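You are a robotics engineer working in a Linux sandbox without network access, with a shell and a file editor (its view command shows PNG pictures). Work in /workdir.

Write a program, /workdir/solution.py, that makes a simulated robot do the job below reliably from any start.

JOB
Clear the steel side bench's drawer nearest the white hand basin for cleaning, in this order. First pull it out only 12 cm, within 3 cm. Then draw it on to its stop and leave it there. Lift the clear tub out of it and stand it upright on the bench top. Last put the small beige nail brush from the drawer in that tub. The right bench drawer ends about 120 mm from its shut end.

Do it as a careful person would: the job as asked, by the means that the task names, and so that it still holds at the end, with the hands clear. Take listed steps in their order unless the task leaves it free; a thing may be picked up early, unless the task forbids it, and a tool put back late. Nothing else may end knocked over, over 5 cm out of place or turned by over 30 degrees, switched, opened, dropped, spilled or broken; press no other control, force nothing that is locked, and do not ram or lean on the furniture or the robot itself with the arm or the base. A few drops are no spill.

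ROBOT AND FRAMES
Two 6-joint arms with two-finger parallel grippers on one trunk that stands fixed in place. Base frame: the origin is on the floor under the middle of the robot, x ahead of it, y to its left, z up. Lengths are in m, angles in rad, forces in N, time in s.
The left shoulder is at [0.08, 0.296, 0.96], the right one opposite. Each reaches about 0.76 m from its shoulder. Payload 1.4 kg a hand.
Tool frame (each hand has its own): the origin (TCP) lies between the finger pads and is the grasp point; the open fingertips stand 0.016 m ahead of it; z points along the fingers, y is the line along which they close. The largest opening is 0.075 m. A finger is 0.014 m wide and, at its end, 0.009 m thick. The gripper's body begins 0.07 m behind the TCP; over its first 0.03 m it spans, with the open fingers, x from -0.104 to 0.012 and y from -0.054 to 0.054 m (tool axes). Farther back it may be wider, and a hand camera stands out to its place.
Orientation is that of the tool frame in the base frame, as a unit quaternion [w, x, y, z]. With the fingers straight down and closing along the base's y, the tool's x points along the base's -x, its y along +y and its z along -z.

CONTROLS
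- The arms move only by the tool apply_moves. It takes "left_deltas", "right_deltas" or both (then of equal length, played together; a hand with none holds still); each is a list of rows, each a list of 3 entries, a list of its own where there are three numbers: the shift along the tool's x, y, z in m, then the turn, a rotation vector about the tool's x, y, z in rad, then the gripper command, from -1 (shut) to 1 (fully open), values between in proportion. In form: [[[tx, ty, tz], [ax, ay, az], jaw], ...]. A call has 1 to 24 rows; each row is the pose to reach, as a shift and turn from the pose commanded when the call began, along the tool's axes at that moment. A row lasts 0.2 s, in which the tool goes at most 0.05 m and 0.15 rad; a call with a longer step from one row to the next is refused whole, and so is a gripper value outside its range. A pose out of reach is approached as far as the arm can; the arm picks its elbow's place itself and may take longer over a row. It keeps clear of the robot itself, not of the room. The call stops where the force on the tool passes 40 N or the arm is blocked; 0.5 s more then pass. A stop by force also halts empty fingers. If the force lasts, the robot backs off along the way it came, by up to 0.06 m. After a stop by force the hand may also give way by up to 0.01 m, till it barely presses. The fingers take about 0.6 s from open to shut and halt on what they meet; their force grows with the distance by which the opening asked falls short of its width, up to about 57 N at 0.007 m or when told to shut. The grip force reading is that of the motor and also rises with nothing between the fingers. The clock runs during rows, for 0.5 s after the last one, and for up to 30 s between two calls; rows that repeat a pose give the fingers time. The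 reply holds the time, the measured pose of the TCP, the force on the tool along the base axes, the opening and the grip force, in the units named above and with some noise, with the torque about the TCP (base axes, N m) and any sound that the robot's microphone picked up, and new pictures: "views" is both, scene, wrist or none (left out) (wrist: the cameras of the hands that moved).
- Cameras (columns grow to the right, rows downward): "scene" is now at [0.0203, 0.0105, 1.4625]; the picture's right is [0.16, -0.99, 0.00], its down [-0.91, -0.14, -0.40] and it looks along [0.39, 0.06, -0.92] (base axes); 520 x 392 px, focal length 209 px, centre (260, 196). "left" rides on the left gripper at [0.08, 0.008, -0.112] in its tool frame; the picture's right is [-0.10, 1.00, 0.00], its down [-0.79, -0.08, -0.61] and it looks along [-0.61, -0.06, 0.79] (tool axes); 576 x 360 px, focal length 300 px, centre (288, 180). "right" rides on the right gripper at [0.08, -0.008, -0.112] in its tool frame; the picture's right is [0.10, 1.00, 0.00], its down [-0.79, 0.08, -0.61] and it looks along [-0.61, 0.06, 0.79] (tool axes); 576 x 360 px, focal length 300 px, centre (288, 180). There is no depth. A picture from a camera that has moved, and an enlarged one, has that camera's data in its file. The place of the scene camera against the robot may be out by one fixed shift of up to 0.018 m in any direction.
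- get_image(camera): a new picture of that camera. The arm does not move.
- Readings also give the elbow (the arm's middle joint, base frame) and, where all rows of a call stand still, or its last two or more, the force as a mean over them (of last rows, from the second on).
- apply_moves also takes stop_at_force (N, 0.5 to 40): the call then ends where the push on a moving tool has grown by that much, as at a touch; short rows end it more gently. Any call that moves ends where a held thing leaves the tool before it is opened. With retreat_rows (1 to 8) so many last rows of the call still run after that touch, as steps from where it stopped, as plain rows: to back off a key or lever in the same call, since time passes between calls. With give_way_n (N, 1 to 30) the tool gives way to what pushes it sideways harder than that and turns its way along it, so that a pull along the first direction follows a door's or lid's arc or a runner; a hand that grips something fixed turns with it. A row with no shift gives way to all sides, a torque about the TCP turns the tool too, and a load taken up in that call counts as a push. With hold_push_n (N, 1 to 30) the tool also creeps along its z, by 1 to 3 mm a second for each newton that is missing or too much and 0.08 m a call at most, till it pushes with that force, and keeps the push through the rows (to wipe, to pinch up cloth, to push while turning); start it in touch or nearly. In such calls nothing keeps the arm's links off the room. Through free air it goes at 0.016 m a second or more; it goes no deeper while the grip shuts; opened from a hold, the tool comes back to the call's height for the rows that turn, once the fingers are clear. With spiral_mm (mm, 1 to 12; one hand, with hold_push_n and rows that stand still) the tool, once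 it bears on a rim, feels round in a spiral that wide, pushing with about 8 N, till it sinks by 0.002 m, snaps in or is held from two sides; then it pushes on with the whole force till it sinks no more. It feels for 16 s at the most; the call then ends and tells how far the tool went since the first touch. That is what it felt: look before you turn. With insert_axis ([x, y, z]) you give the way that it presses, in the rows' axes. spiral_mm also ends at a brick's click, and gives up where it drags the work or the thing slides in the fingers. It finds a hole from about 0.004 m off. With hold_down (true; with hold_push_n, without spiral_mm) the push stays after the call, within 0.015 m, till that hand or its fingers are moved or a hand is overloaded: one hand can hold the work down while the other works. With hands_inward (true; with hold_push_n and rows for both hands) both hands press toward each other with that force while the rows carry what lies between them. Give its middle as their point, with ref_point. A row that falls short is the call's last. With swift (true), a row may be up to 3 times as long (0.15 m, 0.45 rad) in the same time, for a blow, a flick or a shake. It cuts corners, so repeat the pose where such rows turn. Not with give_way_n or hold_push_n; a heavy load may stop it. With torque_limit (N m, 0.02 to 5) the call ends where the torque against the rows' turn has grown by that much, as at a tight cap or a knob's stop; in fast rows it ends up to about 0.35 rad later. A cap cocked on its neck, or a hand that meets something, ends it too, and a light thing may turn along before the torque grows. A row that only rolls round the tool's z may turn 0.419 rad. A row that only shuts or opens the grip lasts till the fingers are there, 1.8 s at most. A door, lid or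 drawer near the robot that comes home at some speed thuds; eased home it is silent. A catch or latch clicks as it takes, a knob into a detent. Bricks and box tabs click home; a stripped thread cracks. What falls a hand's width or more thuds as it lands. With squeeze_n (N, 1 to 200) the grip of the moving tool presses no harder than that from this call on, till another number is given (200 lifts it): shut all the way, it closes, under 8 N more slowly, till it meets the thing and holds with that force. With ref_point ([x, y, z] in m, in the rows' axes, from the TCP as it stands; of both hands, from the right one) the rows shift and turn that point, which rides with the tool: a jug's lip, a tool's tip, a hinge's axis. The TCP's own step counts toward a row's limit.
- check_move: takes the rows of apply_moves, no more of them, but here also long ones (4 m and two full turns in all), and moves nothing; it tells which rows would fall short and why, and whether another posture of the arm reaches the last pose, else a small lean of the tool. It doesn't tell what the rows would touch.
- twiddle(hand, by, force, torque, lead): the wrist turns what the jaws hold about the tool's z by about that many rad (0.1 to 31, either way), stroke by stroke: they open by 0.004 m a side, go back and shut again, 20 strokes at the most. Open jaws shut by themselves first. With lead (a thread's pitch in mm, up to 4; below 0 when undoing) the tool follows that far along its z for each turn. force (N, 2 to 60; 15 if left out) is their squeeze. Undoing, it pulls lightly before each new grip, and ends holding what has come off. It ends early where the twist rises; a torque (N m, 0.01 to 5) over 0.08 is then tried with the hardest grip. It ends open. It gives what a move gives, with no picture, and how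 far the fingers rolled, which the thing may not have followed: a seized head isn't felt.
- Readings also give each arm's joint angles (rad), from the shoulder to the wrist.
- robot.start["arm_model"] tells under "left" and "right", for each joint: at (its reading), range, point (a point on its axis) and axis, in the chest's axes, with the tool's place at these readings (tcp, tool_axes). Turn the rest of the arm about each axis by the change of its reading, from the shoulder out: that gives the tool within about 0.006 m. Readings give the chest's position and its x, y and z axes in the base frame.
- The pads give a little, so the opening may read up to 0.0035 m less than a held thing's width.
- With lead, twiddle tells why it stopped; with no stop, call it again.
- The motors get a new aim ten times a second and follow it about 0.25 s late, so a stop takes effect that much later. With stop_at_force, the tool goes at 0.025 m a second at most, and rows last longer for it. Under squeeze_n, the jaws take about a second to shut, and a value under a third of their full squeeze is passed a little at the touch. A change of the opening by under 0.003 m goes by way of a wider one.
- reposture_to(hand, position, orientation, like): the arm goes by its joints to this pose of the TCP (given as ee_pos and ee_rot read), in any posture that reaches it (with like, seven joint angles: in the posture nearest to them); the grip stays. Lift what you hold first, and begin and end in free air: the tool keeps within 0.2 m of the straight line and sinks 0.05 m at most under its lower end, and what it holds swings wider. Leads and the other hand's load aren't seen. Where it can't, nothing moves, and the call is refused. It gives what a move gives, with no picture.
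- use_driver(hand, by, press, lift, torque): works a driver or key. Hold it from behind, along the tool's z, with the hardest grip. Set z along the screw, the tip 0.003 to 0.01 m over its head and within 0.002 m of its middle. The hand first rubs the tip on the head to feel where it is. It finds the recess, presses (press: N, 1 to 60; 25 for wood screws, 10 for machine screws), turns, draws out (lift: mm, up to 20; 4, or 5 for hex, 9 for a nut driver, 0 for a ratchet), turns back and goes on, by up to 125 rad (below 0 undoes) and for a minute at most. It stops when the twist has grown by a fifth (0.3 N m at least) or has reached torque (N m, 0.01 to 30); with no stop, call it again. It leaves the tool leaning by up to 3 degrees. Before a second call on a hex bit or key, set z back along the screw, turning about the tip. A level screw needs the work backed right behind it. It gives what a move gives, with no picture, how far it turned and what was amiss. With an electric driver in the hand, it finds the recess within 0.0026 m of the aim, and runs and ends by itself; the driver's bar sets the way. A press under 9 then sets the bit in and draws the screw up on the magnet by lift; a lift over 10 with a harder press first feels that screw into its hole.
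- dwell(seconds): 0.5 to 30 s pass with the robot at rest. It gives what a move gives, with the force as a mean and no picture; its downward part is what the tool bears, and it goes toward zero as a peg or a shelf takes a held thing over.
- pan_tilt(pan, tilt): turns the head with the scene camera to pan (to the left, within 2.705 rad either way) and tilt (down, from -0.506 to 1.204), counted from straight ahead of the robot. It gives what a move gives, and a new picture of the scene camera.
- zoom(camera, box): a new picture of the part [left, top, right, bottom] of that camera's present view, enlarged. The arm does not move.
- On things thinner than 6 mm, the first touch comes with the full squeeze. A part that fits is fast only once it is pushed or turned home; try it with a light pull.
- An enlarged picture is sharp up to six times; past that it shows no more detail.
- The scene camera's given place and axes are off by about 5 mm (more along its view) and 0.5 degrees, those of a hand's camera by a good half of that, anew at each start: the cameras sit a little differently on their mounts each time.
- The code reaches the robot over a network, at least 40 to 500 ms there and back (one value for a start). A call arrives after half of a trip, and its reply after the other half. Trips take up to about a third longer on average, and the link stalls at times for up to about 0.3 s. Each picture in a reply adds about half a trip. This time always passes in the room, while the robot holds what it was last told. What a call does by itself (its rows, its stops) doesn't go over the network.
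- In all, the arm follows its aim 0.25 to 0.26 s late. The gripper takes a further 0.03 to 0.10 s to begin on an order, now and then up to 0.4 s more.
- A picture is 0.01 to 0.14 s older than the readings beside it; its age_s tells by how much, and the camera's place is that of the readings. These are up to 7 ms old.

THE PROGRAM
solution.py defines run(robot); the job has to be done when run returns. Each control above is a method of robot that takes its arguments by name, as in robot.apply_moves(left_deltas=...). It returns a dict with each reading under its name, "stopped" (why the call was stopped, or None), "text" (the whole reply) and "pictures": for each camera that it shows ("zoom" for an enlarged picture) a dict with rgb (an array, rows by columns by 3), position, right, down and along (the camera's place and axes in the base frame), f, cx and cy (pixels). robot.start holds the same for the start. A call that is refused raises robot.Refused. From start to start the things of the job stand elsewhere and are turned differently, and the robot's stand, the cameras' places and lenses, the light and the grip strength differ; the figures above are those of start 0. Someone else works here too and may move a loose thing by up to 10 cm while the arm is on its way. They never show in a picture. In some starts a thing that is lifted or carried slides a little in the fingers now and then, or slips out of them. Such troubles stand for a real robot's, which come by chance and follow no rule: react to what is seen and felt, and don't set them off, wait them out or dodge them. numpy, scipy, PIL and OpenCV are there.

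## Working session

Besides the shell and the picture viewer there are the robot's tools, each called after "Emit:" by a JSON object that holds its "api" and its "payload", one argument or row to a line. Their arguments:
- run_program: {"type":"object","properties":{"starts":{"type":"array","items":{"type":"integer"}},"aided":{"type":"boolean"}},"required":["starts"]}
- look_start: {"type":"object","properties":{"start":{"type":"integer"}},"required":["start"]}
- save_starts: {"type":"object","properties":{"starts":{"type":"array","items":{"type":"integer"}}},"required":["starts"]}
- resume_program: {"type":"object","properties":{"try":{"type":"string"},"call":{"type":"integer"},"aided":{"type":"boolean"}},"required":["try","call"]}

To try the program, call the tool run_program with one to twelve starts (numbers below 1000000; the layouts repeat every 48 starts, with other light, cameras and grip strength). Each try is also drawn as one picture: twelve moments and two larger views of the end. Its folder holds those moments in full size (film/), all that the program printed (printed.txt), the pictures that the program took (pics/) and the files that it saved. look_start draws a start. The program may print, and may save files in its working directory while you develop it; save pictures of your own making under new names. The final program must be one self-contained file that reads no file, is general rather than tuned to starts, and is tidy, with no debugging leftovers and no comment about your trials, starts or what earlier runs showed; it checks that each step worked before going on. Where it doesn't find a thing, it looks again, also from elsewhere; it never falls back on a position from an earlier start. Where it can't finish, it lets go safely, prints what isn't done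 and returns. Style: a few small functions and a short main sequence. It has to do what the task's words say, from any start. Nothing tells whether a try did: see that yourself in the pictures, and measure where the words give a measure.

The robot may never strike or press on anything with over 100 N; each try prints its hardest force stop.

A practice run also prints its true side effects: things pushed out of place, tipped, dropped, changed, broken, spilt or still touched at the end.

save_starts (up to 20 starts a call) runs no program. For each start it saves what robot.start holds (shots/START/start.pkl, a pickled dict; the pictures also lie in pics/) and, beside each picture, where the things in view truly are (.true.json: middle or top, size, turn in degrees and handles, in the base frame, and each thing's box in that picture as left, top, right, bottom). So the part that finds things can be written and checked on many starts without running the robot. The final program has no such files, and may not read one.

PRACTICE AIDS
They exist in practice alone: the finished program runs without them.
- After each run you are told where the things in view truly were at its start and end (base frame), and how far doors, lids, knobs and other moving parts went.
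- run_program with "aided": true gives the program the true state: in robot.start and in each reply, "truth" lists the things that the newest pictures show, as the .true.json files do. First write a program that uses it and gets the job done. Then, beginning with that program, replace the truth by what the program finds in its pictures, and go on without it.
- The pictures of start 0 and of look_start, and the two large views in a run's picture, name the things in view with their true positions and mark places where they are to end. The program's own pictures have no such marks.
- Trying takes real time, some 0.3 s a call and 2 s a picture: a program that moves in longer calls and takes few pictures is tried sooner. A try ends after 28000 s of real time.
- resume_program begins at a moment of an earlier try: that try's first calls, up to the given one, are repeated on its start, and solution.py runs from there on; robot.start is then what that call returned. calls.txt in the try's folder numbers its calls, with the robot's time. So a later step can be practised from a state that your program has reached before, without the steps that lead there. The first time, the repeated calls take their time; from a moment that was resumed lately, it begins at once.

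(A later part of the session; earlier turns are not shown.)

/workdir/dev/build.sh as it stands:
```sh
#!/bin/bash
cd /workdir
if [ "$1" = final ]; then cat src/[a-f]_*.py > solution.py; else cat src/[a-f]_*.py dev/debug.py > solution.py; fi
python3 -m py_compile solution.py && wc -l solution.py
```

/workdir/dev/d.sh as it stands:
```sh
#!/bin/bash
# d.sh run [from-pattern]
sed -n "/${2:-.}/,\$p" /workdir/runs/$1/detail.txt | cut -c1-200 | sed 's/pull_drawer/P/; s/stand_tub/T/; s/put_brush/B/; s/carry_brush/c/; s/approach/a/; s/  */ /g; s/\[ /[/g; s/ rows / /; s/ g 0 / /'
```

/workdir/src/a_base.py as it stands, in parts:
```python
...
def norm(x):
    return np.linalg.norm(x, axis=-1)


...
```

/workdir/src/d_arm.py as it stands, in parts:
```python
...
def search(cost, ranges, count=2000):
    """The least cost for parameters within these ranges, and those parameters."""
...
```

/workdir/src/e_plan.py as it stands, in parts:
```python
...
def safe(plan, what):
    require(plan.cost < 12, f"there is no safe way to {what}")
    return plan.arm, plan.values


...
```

View /workdir/view/a.png

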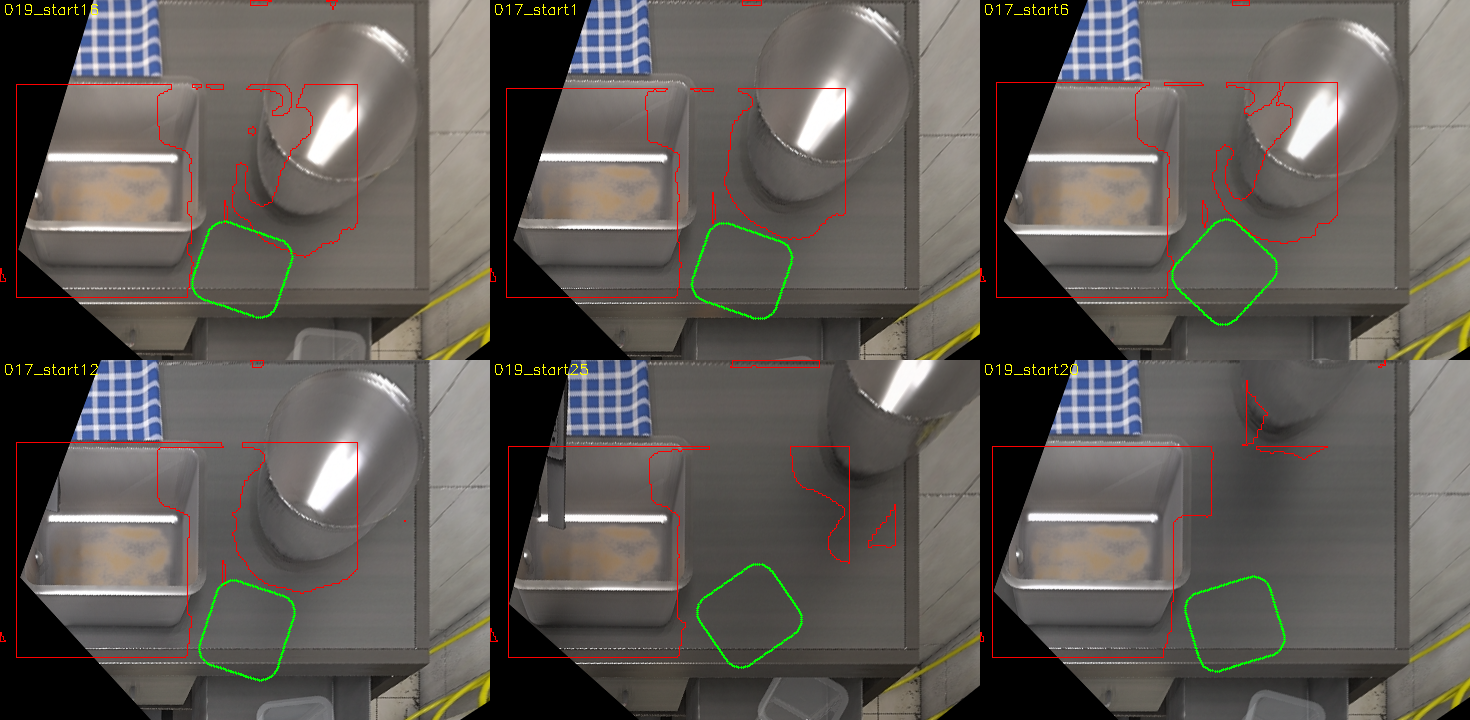

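```bash
cd /workdir; sed -i 's/require(plan.cost < 12,/require(plan.cost < 20,/' src/e_plan.py; dev/build.sh
```

```text
1259 solution.py
```

Emit:
{"api": "run_program", "payload": {
  "starts": [27,28,29,30,31,32,33,34,35,36,37,38],
  "aided": true
}}

```text
start 27: the program ran to its end; ended at 243 s after 96 calls; force stops 0; side effects: none; picture: runs/020_start27/film.png
truly, at the start (base frame, m): right bench drawer middle [0.752, 0.178, 0.714], slid to 0.0 (shut 0.0, open 0.36); steel pan middle [0.461, 0.457, 0.91], turned -45.0 degrees; middle bench drawer middle [0.465, 0.465, 0.714], slid to 0.0 (shut 0.0, open 0.36)
truly, at the end (base frame, m): right bench drawer middle [0.497, -0.077, 0.714], slid to 0.36 (shut 0.0, open 0.36); clear tub middle [0.639, 0.185, 0.91], turned -12.0 degrees; side bench top [0.509, 0.58, 0.86], turned -135.0 degrees; nail brush middle [0.641, 0.195, 0.881], turned -168.0 degrees; steel pan middle [0.461, 0.457, 0.91], turned -45.0 degrees; flour scoop middle [0.289, 0.626, 0.887], turned -43.0 degrees; middle bench drawer middle [0.465, 0.465, 0.714], slid to 0.0 (shut 0.0, open 0.36)
truly, parts that move: right bench drawer slides from 0 (shut) to 360 (open) mm: 0 at the start, 0 to 360 on the way, 360 at the end; middle bench drawer slides from 0 (shut) to 360 (open) mm: 0 at the start, 0 to 0 on the way, 0 at the end
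Done.
END out 0.36 tub [-0.085  0.132  0.86 ] 0 brush [-0.006  0.008  0.004]

start 28: the program ran to its end; ended at 223 s after 95 calls; force stops 0; side effects: none; picture: runs/020_start28/film.png
truly, at the start (base frame, m): right bench drawer middle [0.787, 0.142, 0.714], slid to 0.0 (shut 0.0, open 0.36); steel pan middle [0.496, 0.422, 0.91], turned -45.0 degrees; middle bench drawer middle [0.5, 0.429, 0.714], slid to 0.0 (shut 0.0, open 0.36)
truly, at the end (base frame, m): right bench drawer middle [0.533, -0.112, 0.714], slid to 0.36 (shut 0.0, open 0.36); clear tub middle [0.647, 0.131, 0.91], turned 104.0 degrees; side bench top [0.544, 0.544, 0.86], turned -135.0 degrees; nail brush middle [0.664, 0.102, 0.881], turned 3.0 degrees; steel pan middle [0.496, 0.422, 0.91], turned -45.0 degrees; flour scoop middle [0.325, 0.591, 0.887], turned -43.0 degrees; middle bench drawer middle [0.5, 0.429, 0.714], slid to 0.0 (shut 0.0, open 0.36)
truly, parts that move: right bench drawer slides from 0 (shut) to 360 (open) mm: 0 at the start, 0 to 360 on the way, 360 at the end; middle bench drawer slides from 0 (shut) to 360 (open) mm: 0 at the start, 0 to 0 on the way, 0 at the end
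Done.
END out 0.36 tub [-0.091  0.1    0.86 ] 0 brush [ 0.033 -0.008  0.004]

start 29: the program ran to its end; ended at 318 s after 100 calls; force stops 0; side effects: none; picture: runs/020_start29/film.png
truly, at the start (base frame, m): right bench drawer middle [0.787, 0.142, 0.714], slid to 0.0 (shut 0.0, open 0.36); steel pan middle [0.496, 0.422, 0.91], turned -45.0 degrees; middle bench drawer middle [0.5, 0.429, 0.714], slid to 0.0 (shut 0.0, open 0.36)
truly, at the end (base frame, m): right bench drawer middle [0.533, -0.112, 0.714], slid to 0.36 (shut 0.0, open 0.36); clear tub middle [0.623, 0.126, 0.91], turned 116.0 degrees; side bench top [0.544, 0.544, 0.86], turned -135.0 degrees; nail brush middle [0.629, 0.128, 0.881], turned 29.0 degrees; steel pan middle [0.496, 0.422, 0.91], turned -45.0 degrees; flour scoop middle [0.325, 0.591, 0.887], turned -43.0 degrees; middle bench drawer middle [0.5, 0.429, 0.714], slid to 0.0 (shut 0.0, open 0.36); tray of chicken breast middle [0.162, 0.752, 0.884], turned -47.0 degrees
truly, parts that move: right bench drawer slides from 0 (shut) to 360 (open) mm: 0 at the start, 0 to 360 on the way, 360 at the end; middle bench drawer slides from 0 (shut) to 360 (open) mm: 0 at the start, 0 to 0 on the way, 0 at the end
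Done.
END out 0.36 tub [-0.105  0.079  0.86 ] 0 brush [0.003 0.006 0.004]

start 30: the program ran to its end; ended at 254 s after 112 calls; force stops 0; side effects: none; picture: runs/020_start30/film.png
truly, at the start (base frame, m): right bench drawer middle [0.787, 0.213, 0.714], slid to 0.0 (shut 0.0, open 0.36); steel pan middle [0.496, 0.492, 0.91], turned -45.0 degrees; middle bench drawer middle [0.5, 0.5, 0.714], slid to 0.0 (shut 0.0, open 0.36)
truly, at the end (base frame, m): right bench drawer middle [0.533, -0.042, 0.714], slid to 0.36 (shut 0.0, open 0.36); clear tub middle [0.646, 0.229, 0.91], turned -119.0 degrees; side bench top [0.544, 0.615, 0.86], turned -135.0 degrees; nail brush middle [0.673, 0.23, 0.881], turned 63.0 degrees; steel pan middle [0.496, 0.492, 0.91], turned -45.0 degrees; flour scoop middle [0.325, 0.662, 0.887], turned -43.0 degrees; middle bench drawer middle [0.5, 0.5, 0.714], slid to 0.0 (shut 0.0, open 0.36)
truly, parts that move: right bench drawer slides from 0 (shut) to 360 (open) mm: 0 at the start, 0 to 360 on the way, 360 at the end; middle bench drawer slides from 0 (shut) to 360 (open) mm: 0 at the start, 0 to 0 on the way, 0 at the end
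Done.
END out 0.36 tub [-0.111  0.118  0.86 ] 0 brush [0.018 0.02  0.   ]

start 31: the program ran to its end; ended at 396 s after 135 calls; force stops 1, the hardest at 40 N; side effects: none; picture: runs/020_start31/film.png
truly, at the start (base frame, m): right bench drawer middle [0.787, 0.142, 0.714], slid to 0.0 (shut 0.0, open 0.36); steel pan middle [0.496, 0.422, 0.91], turned -45.0 degrees; middle bench drawer middle [0.5, 0.429, 0.714], slid to 0.0 (shut 0.0, open 0.36)
truly, at the end (base frame, m): right bench drawer middle [0.533, -0.112, 0.714], slid to 0.3595 (shut 0.0, open 0.36); clear tub middle [0.653, 0.129, 0.91], turned -78.0 degrees; side bench top [0.544, 0.544, 0.86], turned -135.0 degrees; nail brush middle [0.637, 0.127, 0.882], turned -104.0 degrees; steel pan middle [0.496, 0.422, 0.91], turned -45.0 degrees; flour scoop middle [0.325, 0.591, 0.887], turned -43.0 degrees; tray of chicken breast middle [0.162, 0.752, 0.884], turned -47.0 degrees; middle bench drawer middle [0.5, 0.429, 0.714], slid to 0.0 (shut 0.0, open 0.36)
truly, parts that move: right bench drawer slides from 0 (shut) to 360 (open) mm: 0 at the start, 0 to 360 on the way, 359.5 at the end; middle bench drawer slides from 0 (shut) to 360 (open) mm: 0 at the start, 0 to 0 on the way, 0 at the end
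Trouble while trying to stand the tub on the bench top: the right arm was stopped (stopped in row 3 (right hand): the force on the tool passed its limit at 40 N (the readings are from after the stop); the commanded pose is now the measured one)
Done.
END out 0.3595 tub [-0.086  0.103  0.86 ] 0 brush [-0.01  -0.013  0.004]

start 32: the program ran to its end; ended at 239 s after 97 calls; force stops 0; side effects: none; picture: runs/020_start32/film.png
truly, at the start (base frame, m): right bench drawer middle [0.787, 0.213, 0.714], slid to 0.0 (shut 0.0, open 0.36); steel pan middle [0.496, 0.492, 0.91], turned -45.0 degrees; middle bench drawer middle [0.5, 0.5, 0.714], slid to 0.0 (shut 0.0, open 0.36)
truly, at the end (base frame, m): right bench drawer middle [0.533, -0.042, 0.714], slid to 0.36 (shut 0.0, open 0.36); clear tub middle [0.644, 0.207, 0.91], turned 109.0 degrees; side bench top [0.544, 0.615, 0.86], turned -135.0 degrees; nail brush middle [0.647, 0.184, 0.881], turned -133.0 degrees; steel pan middle [0.496, 0.492, 0.91], turned -45.0 degrees; flour scoop middle [0.325, 0.662, 0.887], turned -43.0 degrees; middle bench drawer middle [0.5, 0.5, 0.714], slid to 0.0 (shut 0.0, open 0.36)
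truly, parts that move: right bench drawer slides from 0 (shut) to 360 (open) mm: 0 at the start, 0 to 360 on the way, 360 at the end; middle bench drawer slides from 0 (shut) to 360 (open) mm: 0 at the start, 0 to 0 on the way, 0 at the end
Done.
END out 0.36 tub [-0.097  0.101  0.86 ] 0 brush [ 0.018 -0.014  0.004]

start 33: the program ran to its end; ended at 227 s after 100 calls; force stops 0; side effects: none; picture: runs/020_start33/film.png
truly, at the start (base frame, m): right bench drawer middle [0.787, 0.142, 0.714], slid to 0.0 (shut 0.0, open 0.36); steel pan middle [0.496, 0.422, 0.91], turned -45.0 degrees; middle bench drawer middle [0.5, 0.429, 0.714], slid to 0.0 (shut 0.0, open 0.36)
truly, at the end (base frame, m): right bench drawer middle [0.533, -0.112, 0.714], slid to 0.36 (shut 0.0, open 0.36); clear tub middle [0.675, 0.14, 0.91], turned -51.0 degrees; side bench top [0.544, 0.544, 0.86], turned -135.0 degrees; nail brush middle [0.658, 0.151, 0.881], turned -145.0 degrees; steel pan middle [0.496, 0.422, 0.91], turned -45.0 degrees; flour scoop middle [0.325, 0.591, 0.887], turned -43.0 degrees; middle bench drawer middle [0.5, 0.429, 0.714], slid to 0.0 (shut 0.0, open 0.36)
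truly, parts that move: right bench drawer slides from 0 (shut) to 360 (open) mm: 0 at the start, 0 to 360 on the way, 360 at the end; middle bench drawer slides from 0 (shut) to 360 (open) mm: 0 at the start, 0 to 0 on the way, 0 at the end; double wall unit light button slides from 0 (shut) to 2 (open) mm: -0 at the start, -0 to -0 on the way, -0 at the end
Done.
END out 0.36 tub [-0.078  0.126  0.86 ] 0 brush [-0.02  -0.004  0.004]

start 34: the program ran to its end; ended at 244 s after 102 calls; force stops 0; side effects: none; picture: runs/020_start34/film.png
truly, at the start (base frame, m): right bench drawer middle [0.787, 0.142, 0.714], slid to 0.0 (shut 0.0, open 0.36); steel pan middle [0.496, 0.422, 0.91], turned -45.0 degrees; middle bench drawer middle [0.5, 0.429, 0.714], slid to 0.0 (shut 0.0, open 0.36)
truly, at the end (base frame, m): right bench drawer middle [0.533, -0.112, 0.714], slid to 0.36 (shut 0.0, open 0.36); clear tub middle [0.646, 0.14, 0.91], turned 99.0 degrees; side bench top [0.544, 0.544, 0.86], turned -135.0 degrees; nail brush middle [0.646, 0.12, 0.882], turned -16.0 degrees; steel pan middle [0.496, 0.422, 0.91], turned -45.0 degrees; flour scoop middle [0.325, 0.591, 0.887], turned -43.0 degrees; middle bench drawer middle [0.5, 0.429, 0.714], slid to 0.0 (shut 0.0, open 0.36); tray of chicken breast middle [0.162, 0.752, 0.884], turned -47.0 degrees
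truly, parts that move: right bench drawer slides from 0 (shut) to 360 (open) mm: 0 at the start, 0 to 360 on the way, 360 at the end; middle bench drawer slides from 0 (shut) to 360 (open) mm: 0 at the start, 0 to 0 on the way, 0 at the end; double wall unit light button slides from 0 (shut) to 2 (open) mm: -0 at the start, -0 to -0 on the way, -0 at the end
Done.
END out 0.36 tub [-0.098  0.105  0.86 ] 0 brush [ 0.014 -0.014  0.004]

start 35: the program ran to its end; ended at 239 s after 95 calls; force stops 0; side effects: none; picture: runs/020_start35/film.png
truly, at the start (base frame, m): right bench drawer middle [0.787, 0.213, 0.714], slid to 0.0 (shut 0.0, open 0.36); steel pan middle [0.496, 0.492, 0.91], turned -45.0 degrees; middle bench drawer middle [0.5, 0.5, 0.714], slid to 0.0 (shut 0.0, open 0.36)
truly, at the end (base frame, m): right bench drawer middle [0.533, -0.042, 0.714], slid to 0.3599 (shut 0.0, open 0.36); clear tub middle [0.66, 0.19, 0.91], turned 123.0 degrees; side bench top [0.544, 0.615, 0.86], turned -135.0 degrees; nail brush middle [0.68, 0.179, 0.881], turned -143.0 degrees; steel pan middle [0.496, 0.492, 0.91], turned -45.0 degrees; flour scoop middle [0.325, 0.662, 0.887], turned -43.0 degrees; middle bench drawer middle [0.5, 0.5, 0.714], slid to 0.0 (shut 0.0, open 0.36)
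truly, parts that move: right bench drawer slides from 0 (shut) to 360 (open) mm: 0 at the start, 0 to 360 on the way, 359.9 at the end; middle bench drawer slides from 0 (shut) to 360 (open) mm: 0 at the start, 0 to 0 on the way, 0 at the end
Done.
END out 0.3599 tub [-0.074  0.1    0.86 ] 0 brush [0.022 0.006 0.004]

start 36: the program ran to its end; ended at 235 s after 95 calls; force stops 0; side effects: none; picture: runs/020_start36/film.png
truly, at the start (base frame, m): right bench drawer middle [0.787, 0.284, 0.714], slid to 0.0 (shut 0.0, open 0.36); steel pan middle [0.496, 0.563, 0.91], turned -45.0 degrees; middle bench drawer middle [0.5, 0.571, 0.714], slid to 0.0 (shut 0.0, open 0.36); flour scoop middle [0.325, 0.732, 0.887], turned -43.0 degrees
truly, at the end (base frame, m): right bench drawer middle [0.533, 0.029, 0.714], slid to 0.36 (shut 0.0, open 0.36); clear tub middle [0.659, 0.288, 0.91], turned -22.0 degrees; nail brush middle [0.685, 0.287, 0.881], turned -105.0 degrees; steel pan middle [0.496, 0.563, 0.91], turned -45.0 degrees; flour scoop middle [0.325, 0.732, 0.887], turned -43.0 degrees; middle bench drawer middle [0.5, 0.571, 0.714], slid to 0.0 (shut 0.0, open 0.36)
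truly, parts that move: right bench drawer slides from 0 (shut) to 360 (open) mm: 0 at the start, 0 to 360 on the way, 360 at the end; middle bench drawer slides from 0 (shut) to 360 (open) mm: 0 at the start, 0 to 0 on the way, 0 at the end
Done.
END out 0.36 tub [-0.093  0.119  0.86 ] 0 brush [0.019 0.018 0.004]

start 37: the program ran to its end; ended at 564 s after 236 calls; force stops 0; side effects: none; picture: runs/020_start37/film.png
truly, at the start (base frame, m): right bench drawer middle [0.822, 0.178, 0.714], slid to 0.0 (shut 0.0, open 0.36); steel pan middle [0.532, 0.457, 0.91], turned -45.0 degrees; middle bench drawer middle [0.535, 0.465, 0.714], slid to 0.0 (shut 0.0, open 0.36)
truly, at the end (base frame, m): right bench drawer middle [0.568, -0.077, 0.714], slid to 0.36 (shut 0.0, open 0.36); clear tub middle [0.691, 0.193, 0.91], turned 146.0 degrees; side bench top [0.58, 0.58, 0.86], turned -135.0 degrees; nail brush middle [0.697, 0.189, 0.881], turned 40.0 degrees; steel pan middle [0.532, 0.457, 0.91], turned -45.0 degrees; flour scoop middle [0.36, 0.626, 0.887], turned -43.0 degrees; middle bench drawer middle [0.535, 0.465, 0.714], slid to 0.0 (shut 0.0, open 0.36)
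truly, parts that move: right bench drawer slides from 0 (shut) to 360 (open) mm: 0 at the start, 0 to 360 on the way, 360 at the end; middle bench drawer slides from 0 (shut) to 360 (open) mm: 0 at the start, 0 to 0 on the way, 0 at the end
Trouble while trying to put the brush in the tub: the hand met something on its way
Trouble while trying to put the brush in the tub: the hand met something on its way
Done.
END out 0.36 tub [-0.104  0.124  0.86 ] 0 brush [0.007 0.001 0.   ]

start 38: the program ran to its end; ended at 559 s after 180 calls; force stops 0; side effects: spare gastro tub tipped; picture: runs/020_start38/film.png
truly, at the start (base frame, m): right bench drawer middle [0.787, 0.142, 0.714], slid to 0.0 (shut 0.0, open 0.36); steel pan middle [0.496, 0.422, 0.91], turned -45.0 degrees; middle bench drawer middle [0.5, 0.429, 0.714], slid to 0.0 (shut 0.0, open 0.36)
truly, at the end (base frame, m): right bench drawer middle [0.533, -0.112, 0.714], slid to 0.36 (shut 0.0, open 0.36); clear tub middle [0.464, -0.114, 0.758], turned 8.0 degrees; side bench top [0.544, 0.544, 0.86], turned -135.0 degrees; nail brush middle [0.505, -0.011, 0.698], turned 155.0 degrees; steel pan middle [0.496, 0.422, 0.91], turned -45.0 degrees; flour scoop middle [0.325, 0.591, 0.887], turned -43.0 degrees; middle bench drawer middle [0.5, 0.429, 0.714], slid to 0.0 (shut 0.0, open 0.36)
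truly, parts that move: right bench drawer slides from 0 (shut) to 360 (open) mm: 0 at the start, 0 to 360 on the way, 360 at the end; middle bench drawer slides from 0 (shut) to 360 (open) mm: 0 at the start, 0 to 0 on the way, 0 at the end
Trouble while trying to stand the tub on the bench top: the hand met something on its way
Trouble while trying to stand the tub on the bench top: the tub was not found upright
Trouble while trying to stand the tub on the bench top: the tub was not found upright
Trouble while trying to stand the tub on the bench top: the tub was not found upright
Trouble while trying to stand the tub on the bench top: the tub was not found upright
Trouble while trying to stand the tub on the bench top: the tub was not found upright
Trouble while trying to stand the tub on the bench top: the tub was not found upright
Trouble while trying to stand the tub on the bench top: the tub was not found upright
Trouble while trying to stand the tub on the bench top: the tub was not found upright
Trouble while trying to stand the tub on the bench top: the tub was not found upright
Not done: could not stand the tub on the bench top, nor do what comes after
END out 0.36 tub [-0.047 -0.203  0.661] 78 brush [-0.044  0.102  0.02 ]
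```

```bash
cd /workdir; python3 dev/ev.py 020 | sed 's/\[[0-9]* [a-z]* [a-z_]*.release [^]]*\]\]//g' | cut -c1-200; dev/d.sh 020_start38 'plan_tub' | grep -v -e '0.86 0.[012]' -e TEXT | head -30 | cut -c1-165;  for s in 31; do echo == $s; dev/d.sh 020_start$s | grep -v -e '0.86 0.[012]' -e TEXT | grep -B14 -A3 FAILED | cut -c1-150; done
```

```text
27  t:1.0 b:0.1 sl8/4 pl10/0 F18 
28  t:1.7 b:0.0 sr10/18 pl6/0 F16  
29  t:3.3,3.7,3.7 b:0.5,0.4 sr16/11 pl9/0 F16  
30  t:0.3 b:3.3,1.1 d:0.0 sl10/6 pl8/0 F16 [78 brush put_brush.move [8, 24, 1]] 
31  t:2.9,1.8,3.0,7.0,1.8,3.4,1.6 b:0.0 sl9/3 sr20/21 pr9/0 F25  
32  t:1.7 b:2.9 sl15/10 pl7/0 F15  
33  t:1.3 b:0.3,0.2 sl4/7 pr18/0 F17 
34  t:1.4 b:3.5,2.2 d:0.0 sl9/8 pr10/0 F18 
35  t:1.3 b:0.0 sl5/7 pl7/0 F21 
36  t:0.3 b:0.2 sl6/6 pl5/0 F18 
37  t:2.5,1.7,1.8 b:1.0,1.3,1.2,0.2,0.1,0.0 d:0.0,0.0 sr17/26 pr13/0 pr11/0 pl6/0 F18   [177 brush approach.move [12, -54, 0]] [180 brush put_brush.move [11, -4, 0]] [198 brush put_brush.move [30, 4, 
38  t:4.3,4.1,4.3 sr63/26 F18  [62 tub let_go.move [25, -187, -165]]
 89 search plan_tub 57.0 [4.853, 1.1, 0.014, -0.122, 0.07, 0.481, 0.08]
 89 search plan_tub 4.3 [4.457, 0.723, 0.028, -0.123, 0.072, -0.411, 0.375]
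 89 search plan_tub 5.4 [0.028, -0.166, -0.165, 0.836, 0.998, 0.014, -0.118, 0.07, 0.614, 0.189]
 89 search plan_tub 4.1 [0.06, -0.117, -1.0, 0.904, 0.785, 0.019, -0.123, 0.071, -0.411, 0.327]
 89 search plan_tub 13.7 [0.026, -0.17, -0.995, 0.0, 4.857, 1.1, 0.014]
 89 search plan_tub 4.3 [0.045, -0.152, -1.0, 0.054, 4.689, 0.4, 0.035]
 89 search plan_survey 0.0 [0.015, 0.2, 0.33]
 132 #45 T.a.survey.travel r 14 f [-5 -9 -3] w 0.0746 at [0.047 -0.24 0.933] lag [-1 -2 -4] 1 
 132 reg 68 [0.1 0.6 0.3 1.1 -0.1 1.1] [-2. -5. 3.]
 132 find clear tub hand 0.682 0.58 [0.083 -0.179 0.682] 177 err [-7. -6. 1.] -1 tilt 0
 139 #47 T.a.travel r 18 f [0 -3 2] w 0.0547 at [0.049 -0.25 0.852] lag [-1 -2 -3] 1 
 139 reg 92 [-0.1 1.2 0.4 0.2 0. 0.1] [0. 1. 4.]
 139 find clear tub hand 0.682 0.45 [0.083 -0.175 0.682] 0 err [-7. -2. 1.] 2 tilt 0
 139 reg 192 [-0.8 -0. -0.1] [3. 13. -3.]
 139 find clear tub head 0.682 0.42 [0.089 -0.175 0.682] 177 err [-1. -2. 1.] -1 tilt 0
 143 #50 T.a.move r 2 f [2 6 -1] w 0.0547 at [0.047 -0.253 0.841] lag [-1 0 6] 1 
 144 #51 T.a.move r 2 f [0 1 -2] w 0.0547 at [0.047 -0.252 0.849] lag [0 0 6] 1 
 147 #52 T.a.move r 13 f [-2 -2 2] w 0.0547 at [0.087 -0.252 0.765] lag [1 0 -5] 0 
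 148 #53 T.a.move r 2 f [-2 -4 1] w 0.0547 at [0.087 -0.254 0.752] lag [2 0 -2] 0 
 151 #54 T.take r 5 f [-2 -2 3] w 0.0171 g 57 at [0.087 -0.246 0.755] lag [2 -8 -6] 2 | in hand [17 77 19] foot 0.680 tilt 1
 153 #55 T.lift r 6 f [1 0 -6] w 0.0170 g 56 at [0.078 -0.265 0.772] lag [11 12 22] 4 | in hand [19 75 20] foot 0.676 tilt 8
 154 #56 T.move r 4 f [0 0 -3] w 0.0170 g 57 at [0.088 -0.247 0.777] lag [11 13 15] 5 | in hand [18 74 21] foot 0.696 tilt 3
 158 #57 T.move r 16 f [0 -3 -5] w 0.0160 g 58 at [0.092 -0.24 0.97 ] lag [5 7 24] 5 | in hand [58 44 54] foot 0.810 tilt 26
 164 #58 T.move r 24 f [0 -10 0] w 0.0111 g 57 at [-0.044 0.007 1.023] lag [-26 22 -1] 8 
 165 #59 T.move r 4 f [1 -4 2] w 0.0037 g 57 at [-0.093 0.044 1.025] lag [-8 -1 -29] 4 
 165 FAILED the hand met something on its way
 167 #60 let_go.let_go.release r 4 f [-1 -10 -5] w 0.0037 g 57 at [-0.091 0.045 1.026] lag [-1 0 -1] 1 
 169 #61 let_go.let_go.release r 5 f [1 2 1] w 0.0552 at [-0.091 0.044 1.026] lag [-1 0 -1] 0 
 172 #62 let_go.let_go.move r 12 f [1 5 2] w 0.0552 at [-0.114 -0.003 1.093] lag [-1 -4 4] 0 
 178 #63 T.find.rest.rest.travel r 24 f [2 3 3] w 0.0552 at [0.116 -0.53 1.085] lag [-3 -1 0] 0 
== 31
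 88 search plan_tub 1.8 [0.058, -0.116, 0.008, -0.161, 0.856, 0.016, -0.116, 0.105, 0.441, 0.386]
 88 search plan_tub 3.0 [0.032, -0.1, 0.644, 0.667, 7.659, 1.1, 0.014]
 88 search plan_tub 3.9 [0.035, -0.092, 0.507, 0.557, 0.026, 1.03, 0.014]
 88 search plan_survey 0.1 [0.06, 0.422, 0.332]
 131 #45 T.a.survey.travel r 17 f [-6 -13 -3] w 0.0746 at [0.029 -0.147 0.912] lag [0 0 -4] 1 
 131 reg 93 [0. 0.5 0.4 2.1 -1.4 -1.4] [6. 6. 4.]
 131 find clear tub hand 0.682 0.61 [0.069 -0.037 0.682] 81 err [-8. -7. 1.] -1 tilt 0
 136 #47 T.a.travel r 11 f [4 9 -3] w 0.0548 at [-0.009 -0.067 0.841] lag [-2 2 8] 1 
 136 reg 59 [0.1 0.7 0.7 2.2 -1.4 -1.5] [6. 7. 3.]
 136 find clear tub hand 0.682 0.39 [0.065 -0.035 0.682] 81 err [-11. -12. 1.] -1 tilt 0
 136 reg 177 [0.1 -0. 0.2] [-1. 3. 7.]
 136 find clear tub head 0.682 0.17 [-0.107 -0.029 0.682] 0 err [-183. -6. 1.] -82 tilt 0
 140 #50 T.a.move r 2 f [1 4 -3] w 0.0548 at [-0.011 -0.064 0.849] lag [-1 2 8] 1 
 143 #51 T.a.move r 12 f [-4 -22 9] w 0.0548 at [-0.003 -0.019 0.791] lag [0 8 -15] 2 
 144 FAILED the right arm was stopped (stopped in row 3 (right hand): the force on the tool passed its limit at 40 N (the readings are from after the 
 145 #53 let_go.let_go.release r 1 f [0 -1 0] w 0.0548 at [-0.006 -0.022 0.786] lag [-3 0 -1] 1 
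 147 #54 let_go.let_go.release r 5 f [1 -1 1] w 0.0548 at [-0.006 -0.022 0.786] lag [-3 0 -1] 1 
 150 #55 let_go.let_go.move r 13 f [2 5 -1] w 0.0548 at [-0.012 -0.068 0.865] lag [-1 -5 1] 2 
```

```bash
cd /workdir; dev/d.sh 020_start37 'plan_brush' | grep -v -e '0.86 0.[012]' -e TEXT -e 'find clear' -e ' reg ' -e 'search plan_[sr]' -e 'let_go.let_go.release' | head -52 | cut -c1-150; python3 - <<'E'
import glob,re,numpy as np
lags=[]
for f in glob.glob('/workdir/runs/0[12][06789]_*/detail.txt'):
    if '017_start2' in f or '017_start13' in f or '/010' in f: continue
    for l in open(f):
        m=re.search(r'#(\d+) (\S+) [lr] rows.* w (\S+) g (\d+).* lag \[(.*?)\]',l)
        if m and m.group(2).endswith('move') and 'let_go' not in m.group(2):
            kind='free' if int(m.group(4))<20 else 'pull' if 'pull' in m.group(2) else 'brush' if float(m.group(3))>0.025 else 'tub'
            lags.append((kind,np.linalg.norm(np.array(m.group(5).split(),float)),f[14:26]+'#'+m.group(1)))
for k in ('free','brush','tub','pull'):
    x=sorted((a,b) for kk,a,b in lags if kk==k); print(k,len(x),np.percentile([a for a,b in x],[50,90,99]).round(),[(round(a),b) for a,b in x[-7:]])
E
```

```text
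 165 search plan_brush 10.7 [0.722, 0.282, 0.093, 0.197, 0.033, 0.029]
 165 search plan_brush 1.0 [-0.329, 0.003, 0.305, 0.436, 0.033, 0.022]
 185 #71 B.a.survey.travel r 19 f [-3 -11 -2] w 0.0745 at [-0.149 -0.229 0.932] lag [-2 0 -4] 1 
 185 find nail brush hand 0.682 0.62 [-0.143 -0.157 0.682] 69 err [-1. -6. 1.] 5 tilt 0
 190 #73 B.a.travel r 15 f [1 5 0] w 0.0598 at [-0.115 -0.147 0.821] lag [0 -5 -9] 1 
 190 find nail brush hand 0.682 0.42 [-0.139 -0.157 0.682] 69 err [3. -6. 1.] 5 tilt 0
 190 find nail brush head 0.682 0.58 [-0.141 -0.151 0.682] 66 err [1. -0. 1.] 2 tilt 0
 193 #76 B.a.move r 2 f [-1 -1 0] w 0.0598 at [-0.116 -0.154 0.809] lag [0 -3 -5] 1 
 193 #77 B.a.move r 1 f [-2 -3 0] w 0.0598 at [-0.115 -0.154 0.809] lag [1 -1 -1] 1 
 194 #78 B.a.move r 1 f [-2 -4 -1] w 0.0598 at [-0.115 -0.153 0.811] lag [1 0 1] 1 
 198 #79 B.a.move r 14 f [2 7 0] w 0.0598 at [-0.128 -0.123 0.718] lag [-2 -2 -6] 1 
 198 #80 B.a.move r 2 f [-1 -3 2] w 0.0598 at [-0.132 -0.126 0.712] lag [-1 -3 -7] 1 
 200 #81 B.c.take r 5 f [1 1 1] w 0.0372 g 59 at [-0.132 -0.126 0.711] lag [-2 -3 -7] 1 | in hand [30 -4 4] foot 0.681 tilt 0
 203 #82 B.c.lift r 2 f [0 -1 0] w 0.0372 g 59 at [-0.132 -0.127 0.713] lag [-1 -2 6] 1 | in hand [30 -4 6] foot 0.681 tilt 0
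 207 #83 B.c.move r 14 f [1 6 -2] w 0.0372 g 59 at [-0.117 -0.153 0.812] lag [0 -1 9] 1 | in hand [33 0 7] foot 0.780 tilt 2
 209 #84 B.c.move r 9 f [-3 -6 -3] w 0.0372 g 58 at [-0.117 -0.154 0.938] lag [0 0 1] 0 | in hand [37 1 6] foot 0.906 tilt 1
 209 search travel 4.2 [0.016, -0.383, 0.524, -0.371, -0.189, -0.642]
 219 #86 B.c.travel r 14 f [0 1 0] w 0.0372 g 59 at [-0.152 0.087 1.031] lag [-3 0 9] 1 | in hand [40 4 6] foot 0.939 tilt 78
 224 #89 B.c.move r 2 f [2 18 2] w 0.0372 g 59 at [-0.155 0.089 1.032] lag [-3 -2 16] 2 | in hand [38 3 5] foot 0.942 tilt 79
 225 #90 B.c.move r 2 f [1 3 -2] w 0.0372 g 59 at [-0.156 0.088 1.03 ] lag [-2 -3 26] 3 | in hand [37 3 5] foot 0.941 tilt 79
 226 #91 B.c.move r 2 f [-1 -7 -4] w 0.0372 g 59 at [-0.155 0.088 1.038] lag [-2 -3 27] 3 | in hand [36 3 5] foot 0.950 tilt 80
 228 #92 B.c.move r 10 f [1 7 -1] w 0.0372 g 59 at [-0.153 0.086 0.979] lag [-4 -1 7] 1 | in hand [35 0 10] foot 0.894 tilt 82
 229 #93 B.c.move r 3 f [1 -7 1] w 0.0372 g 58 at [-0.154 0.086 0.978] lag [-5 1 -12] 2 | in hand [34 -2 10] foot 0.894 tilt 82
 230 #94 B.c.move r 3 f [-1 -17 2] w 0.0372 g 59 at [-0.156 0.09 0.977] lag [-5 0 -29] 4 | in hand [33 -2 9] foot 0.894 tilt 82
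 232 #95 B.c.move r 3 f [-1 -16 3] w 0.0372 g 59 at [-0.155 0.09 0.976] lag [-5 -2 -45] 6 | in hand [32 -2 9] foot 0.894 tilt 82
 232 FAILED the hand met something on its way
 233 #96 let_go.let_go r 1 f [0 -9 3] w 0.0372 g 59 at [-0.156 0.09 0.976] lag [-4 -2 -46] 6 | in hand [33 -2 8] foot 0.894 tilt 82
 234 #97 let_go.let_go r 3 f [1 2 2] w 0.0372 g 60 at [-0.156 0.091 0.977] lag [-5 -1 -34] 4 | in hand [34 -2 9] foot 0.894 tilt 82
 234 #98 let_go.let_go r 1 f [0 -8 2] w 0.0372 g 60 at [-0.156 0.091 0.977] lag [-5 -1 -29] 4 | in hand [34 -2 9] foot 0.894 tilt 82
 236 #99 let_go.let_go r 3 f [0 7 2] w 0.0372 g 59 at [-0.155 0.091 0.979] lag [-4 -3 -17] 2 | in hand [34 -1 9] foot 0.894 tilt 82
 236 #100 let_go.let_go r 1 f [1 4 1] w 0.0372 g 59 at [-0.155 0.091 0.979] lag [-5 -3 -12] 2 | in hand [34 -1 9] foot 0.894 tilt 83
 238 #101 let_go.let_go r 3 f [1 13 -1] w 0.0372 g 59 at [-0.154 0.09 0.98 ] lag [-4 -4 1] 1 | in hand [36 0 9] foot 0.895 tilt 83
 238 #102 let_go.let_go r 1 f [2 11 -1] w 0.0372 g 59 at [-0.154 0.089 0.981] lag [-3 -4 6] 0 | in hand [36 0 9] foot 0.895 tilt 83
 241 #103 let_go.let_go r 10 f [0 -8 -2] w 0.0372 g 59 at [-0.153 0.085 1.057] lag [-4 1 6] 1 | in hand [34 2 7] foot 0.971 tilt 82
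 242 #104 let_go.let_go r 1 f [0 0 -1] w 0.0372 g 59 at [-0.154 0.084 1.062] lag [-4 1 4] 1 | in hand [35 2 5] foot 0.975 tilt 82
 243 #105 let_go.let_go r 2 f [0 -7 -1] w 0.0372 g 59 at [-0.155 0.084 1.06 ] lag [-3 2 0] 0 | in hand [35 2 6] foot 0.974 tilt 82
 244 #106 let_go.let_go r 1 f [1 1 1] w 0.0372 g 59 at [-0.155 0.084 1.059] lag [-3 2 -3] 0 | in hand [36 2 6] foot 0.973 tilt 82
 244 #107 let_go.let_go r 2 f [0 -11 0] w 0.0372 g 59 at [-0.156 0.085 1.055] lag [-3 3 -3] 0 | in hand [34 2 6] foot 0.969 tilt 81
 245 #108 let_go.let_go r 1 f [0 -10 -3] w 0.0372 g 59 at [-0.155 0.086 1.048] lag [-3 2 0] 0 | in hand [34 2 5] foot 0.962 tilt 81
 246 #109 let_go.let_go r 2 f [0 5 0] w 0.0372 g 59 at [-0.154 0.087 1.044] lag [-3 0 0] 0 | in hand [35 4 5] foot 0.957 tilt 80
 247 #110 let_go.let_go r 1 f [-1 -12 -2] w 0.0372 g 59 at [-0.154 0.086 1.041] lag [-1 1 -2] 1 | in hand [34 3 5] foot 0.955 tilt 80
 251 #111 let_go.let_go r 14 f [1 10 1] w 0.0372 g 59 at [-0.147 0.004 1.05 ] lag [0 -2 13] 2 | in hand [33 4 12] foot 0.970 tilt 77
 251 #112 let_go.let_go r 1 f [-1 2 -3] w 0.0372 g 59 at [-0.147 -0.004 1.047] lag [1 -1 14] 2 | in hand [32 4 11] foot 0.967 tilt 76
 257 #113 let_go.let_go r 24 f [0 1 1] w 0.0369 g 59 at [-0.12 -0.147 0.945] lag [3 0 -4] 1 | in hand [36 2 7] foot 0.907 tilt 5
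 258 #114 let_go.let_go r 4 f [-2 -7 -3] w 0.0369 g 59 at [-0.119 -0.153 0.94 ] lag [2 0 -1] 1 | in hand [37 2 6] foot 0.907 tilt 1
 261 #115 let_go.let_go r 9 f [-1 -1 0] w 0.0369 g 60 at [-0.118 -0.153 0.831] lag [1 -1 -7] 1 | in hand [33 0 6] foot 0.799 tilt 1
 261 #116 let_go.let_go r 1 f [0 -1 1] w 0.0369 g 59 at [-0.118 -0.153 0.827] lag [0 -1 -6] 1 | in hand [33 1 6] foot 0.795 tilt 1
 265 #117 let_go.let_go r 14 f [-1 -6 1] w 0.0369 g 59 at [-0.131 -0.133 0.722] lag [-3 4 -2] 0 | in hand [30 -4 5] foot 0.691 tilt 0
 266 #118 let_go.let_go r 1 f [-2 -6 2] w 0.0369 g 59 at [-0.131 -0.132 0.72 ] lag [-2 4 -1] 0 | in hand [30 -4 5] foot 0.689 tilt 1
 266 #119 let_go.let_go r 2 f [-3 -11 3] w 0.0369 g 59 at [-0.131 -0.131 0.713] lag [-2 3 -1] 0 | in hand [29 -4 5] foot 0.683 tilt 0
 272 #122 let_go.let_go.move r 14 f [-3 -6 -1] w 0.0599 at [-0.117 -0.158 0.806] lag [1 1 10] 1 
 278 #123 B.T.find.rest.rest.travel r 20 f [3 2 3] w 0.0599 at [0.118 -0.568 1.084] lag [1 -3 1] 1 
free 750 [ 6. 10. 14.] [(15, '018_start13/#78'), (15, '019_start22/#85'), (16, '019_start26/#51'), (17, '020_start31/#51'), (18, '020_start30/#77'), (28, '019_start24/#51'), (53, '019_start24/#52')]
brush 194 [ 7. 15. 30.] [(19, '019_start22/#110'), (20, '019_start4/d#159'), (26, '020_start37/#90'), (27, '020_start37/#91'), (29, '020_start37/#94'), (35, '020_start37/#146'), (45, '020_start37/#95')]
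tub 216 [33. 45. 63.] [(57, '020_start29/#58'), (59, '019_start18/#57'), (62, '019_start18/#58'), (63, '016_start19/#61'), (63, '019_start16/#81'), (68, '019_start4/d#137'), (69, '019_start4/d#136')]
pull 259 [11. 15. 19.] [(18, '019_start21/#35'), (18, '018_start2/d#34'), (18, '020_start35/#16'), (18, '019_start23/#34'), (19, '019_start26/#34'), (19, '020_start35/#34'), (19, '017_start1/d#33')]
```

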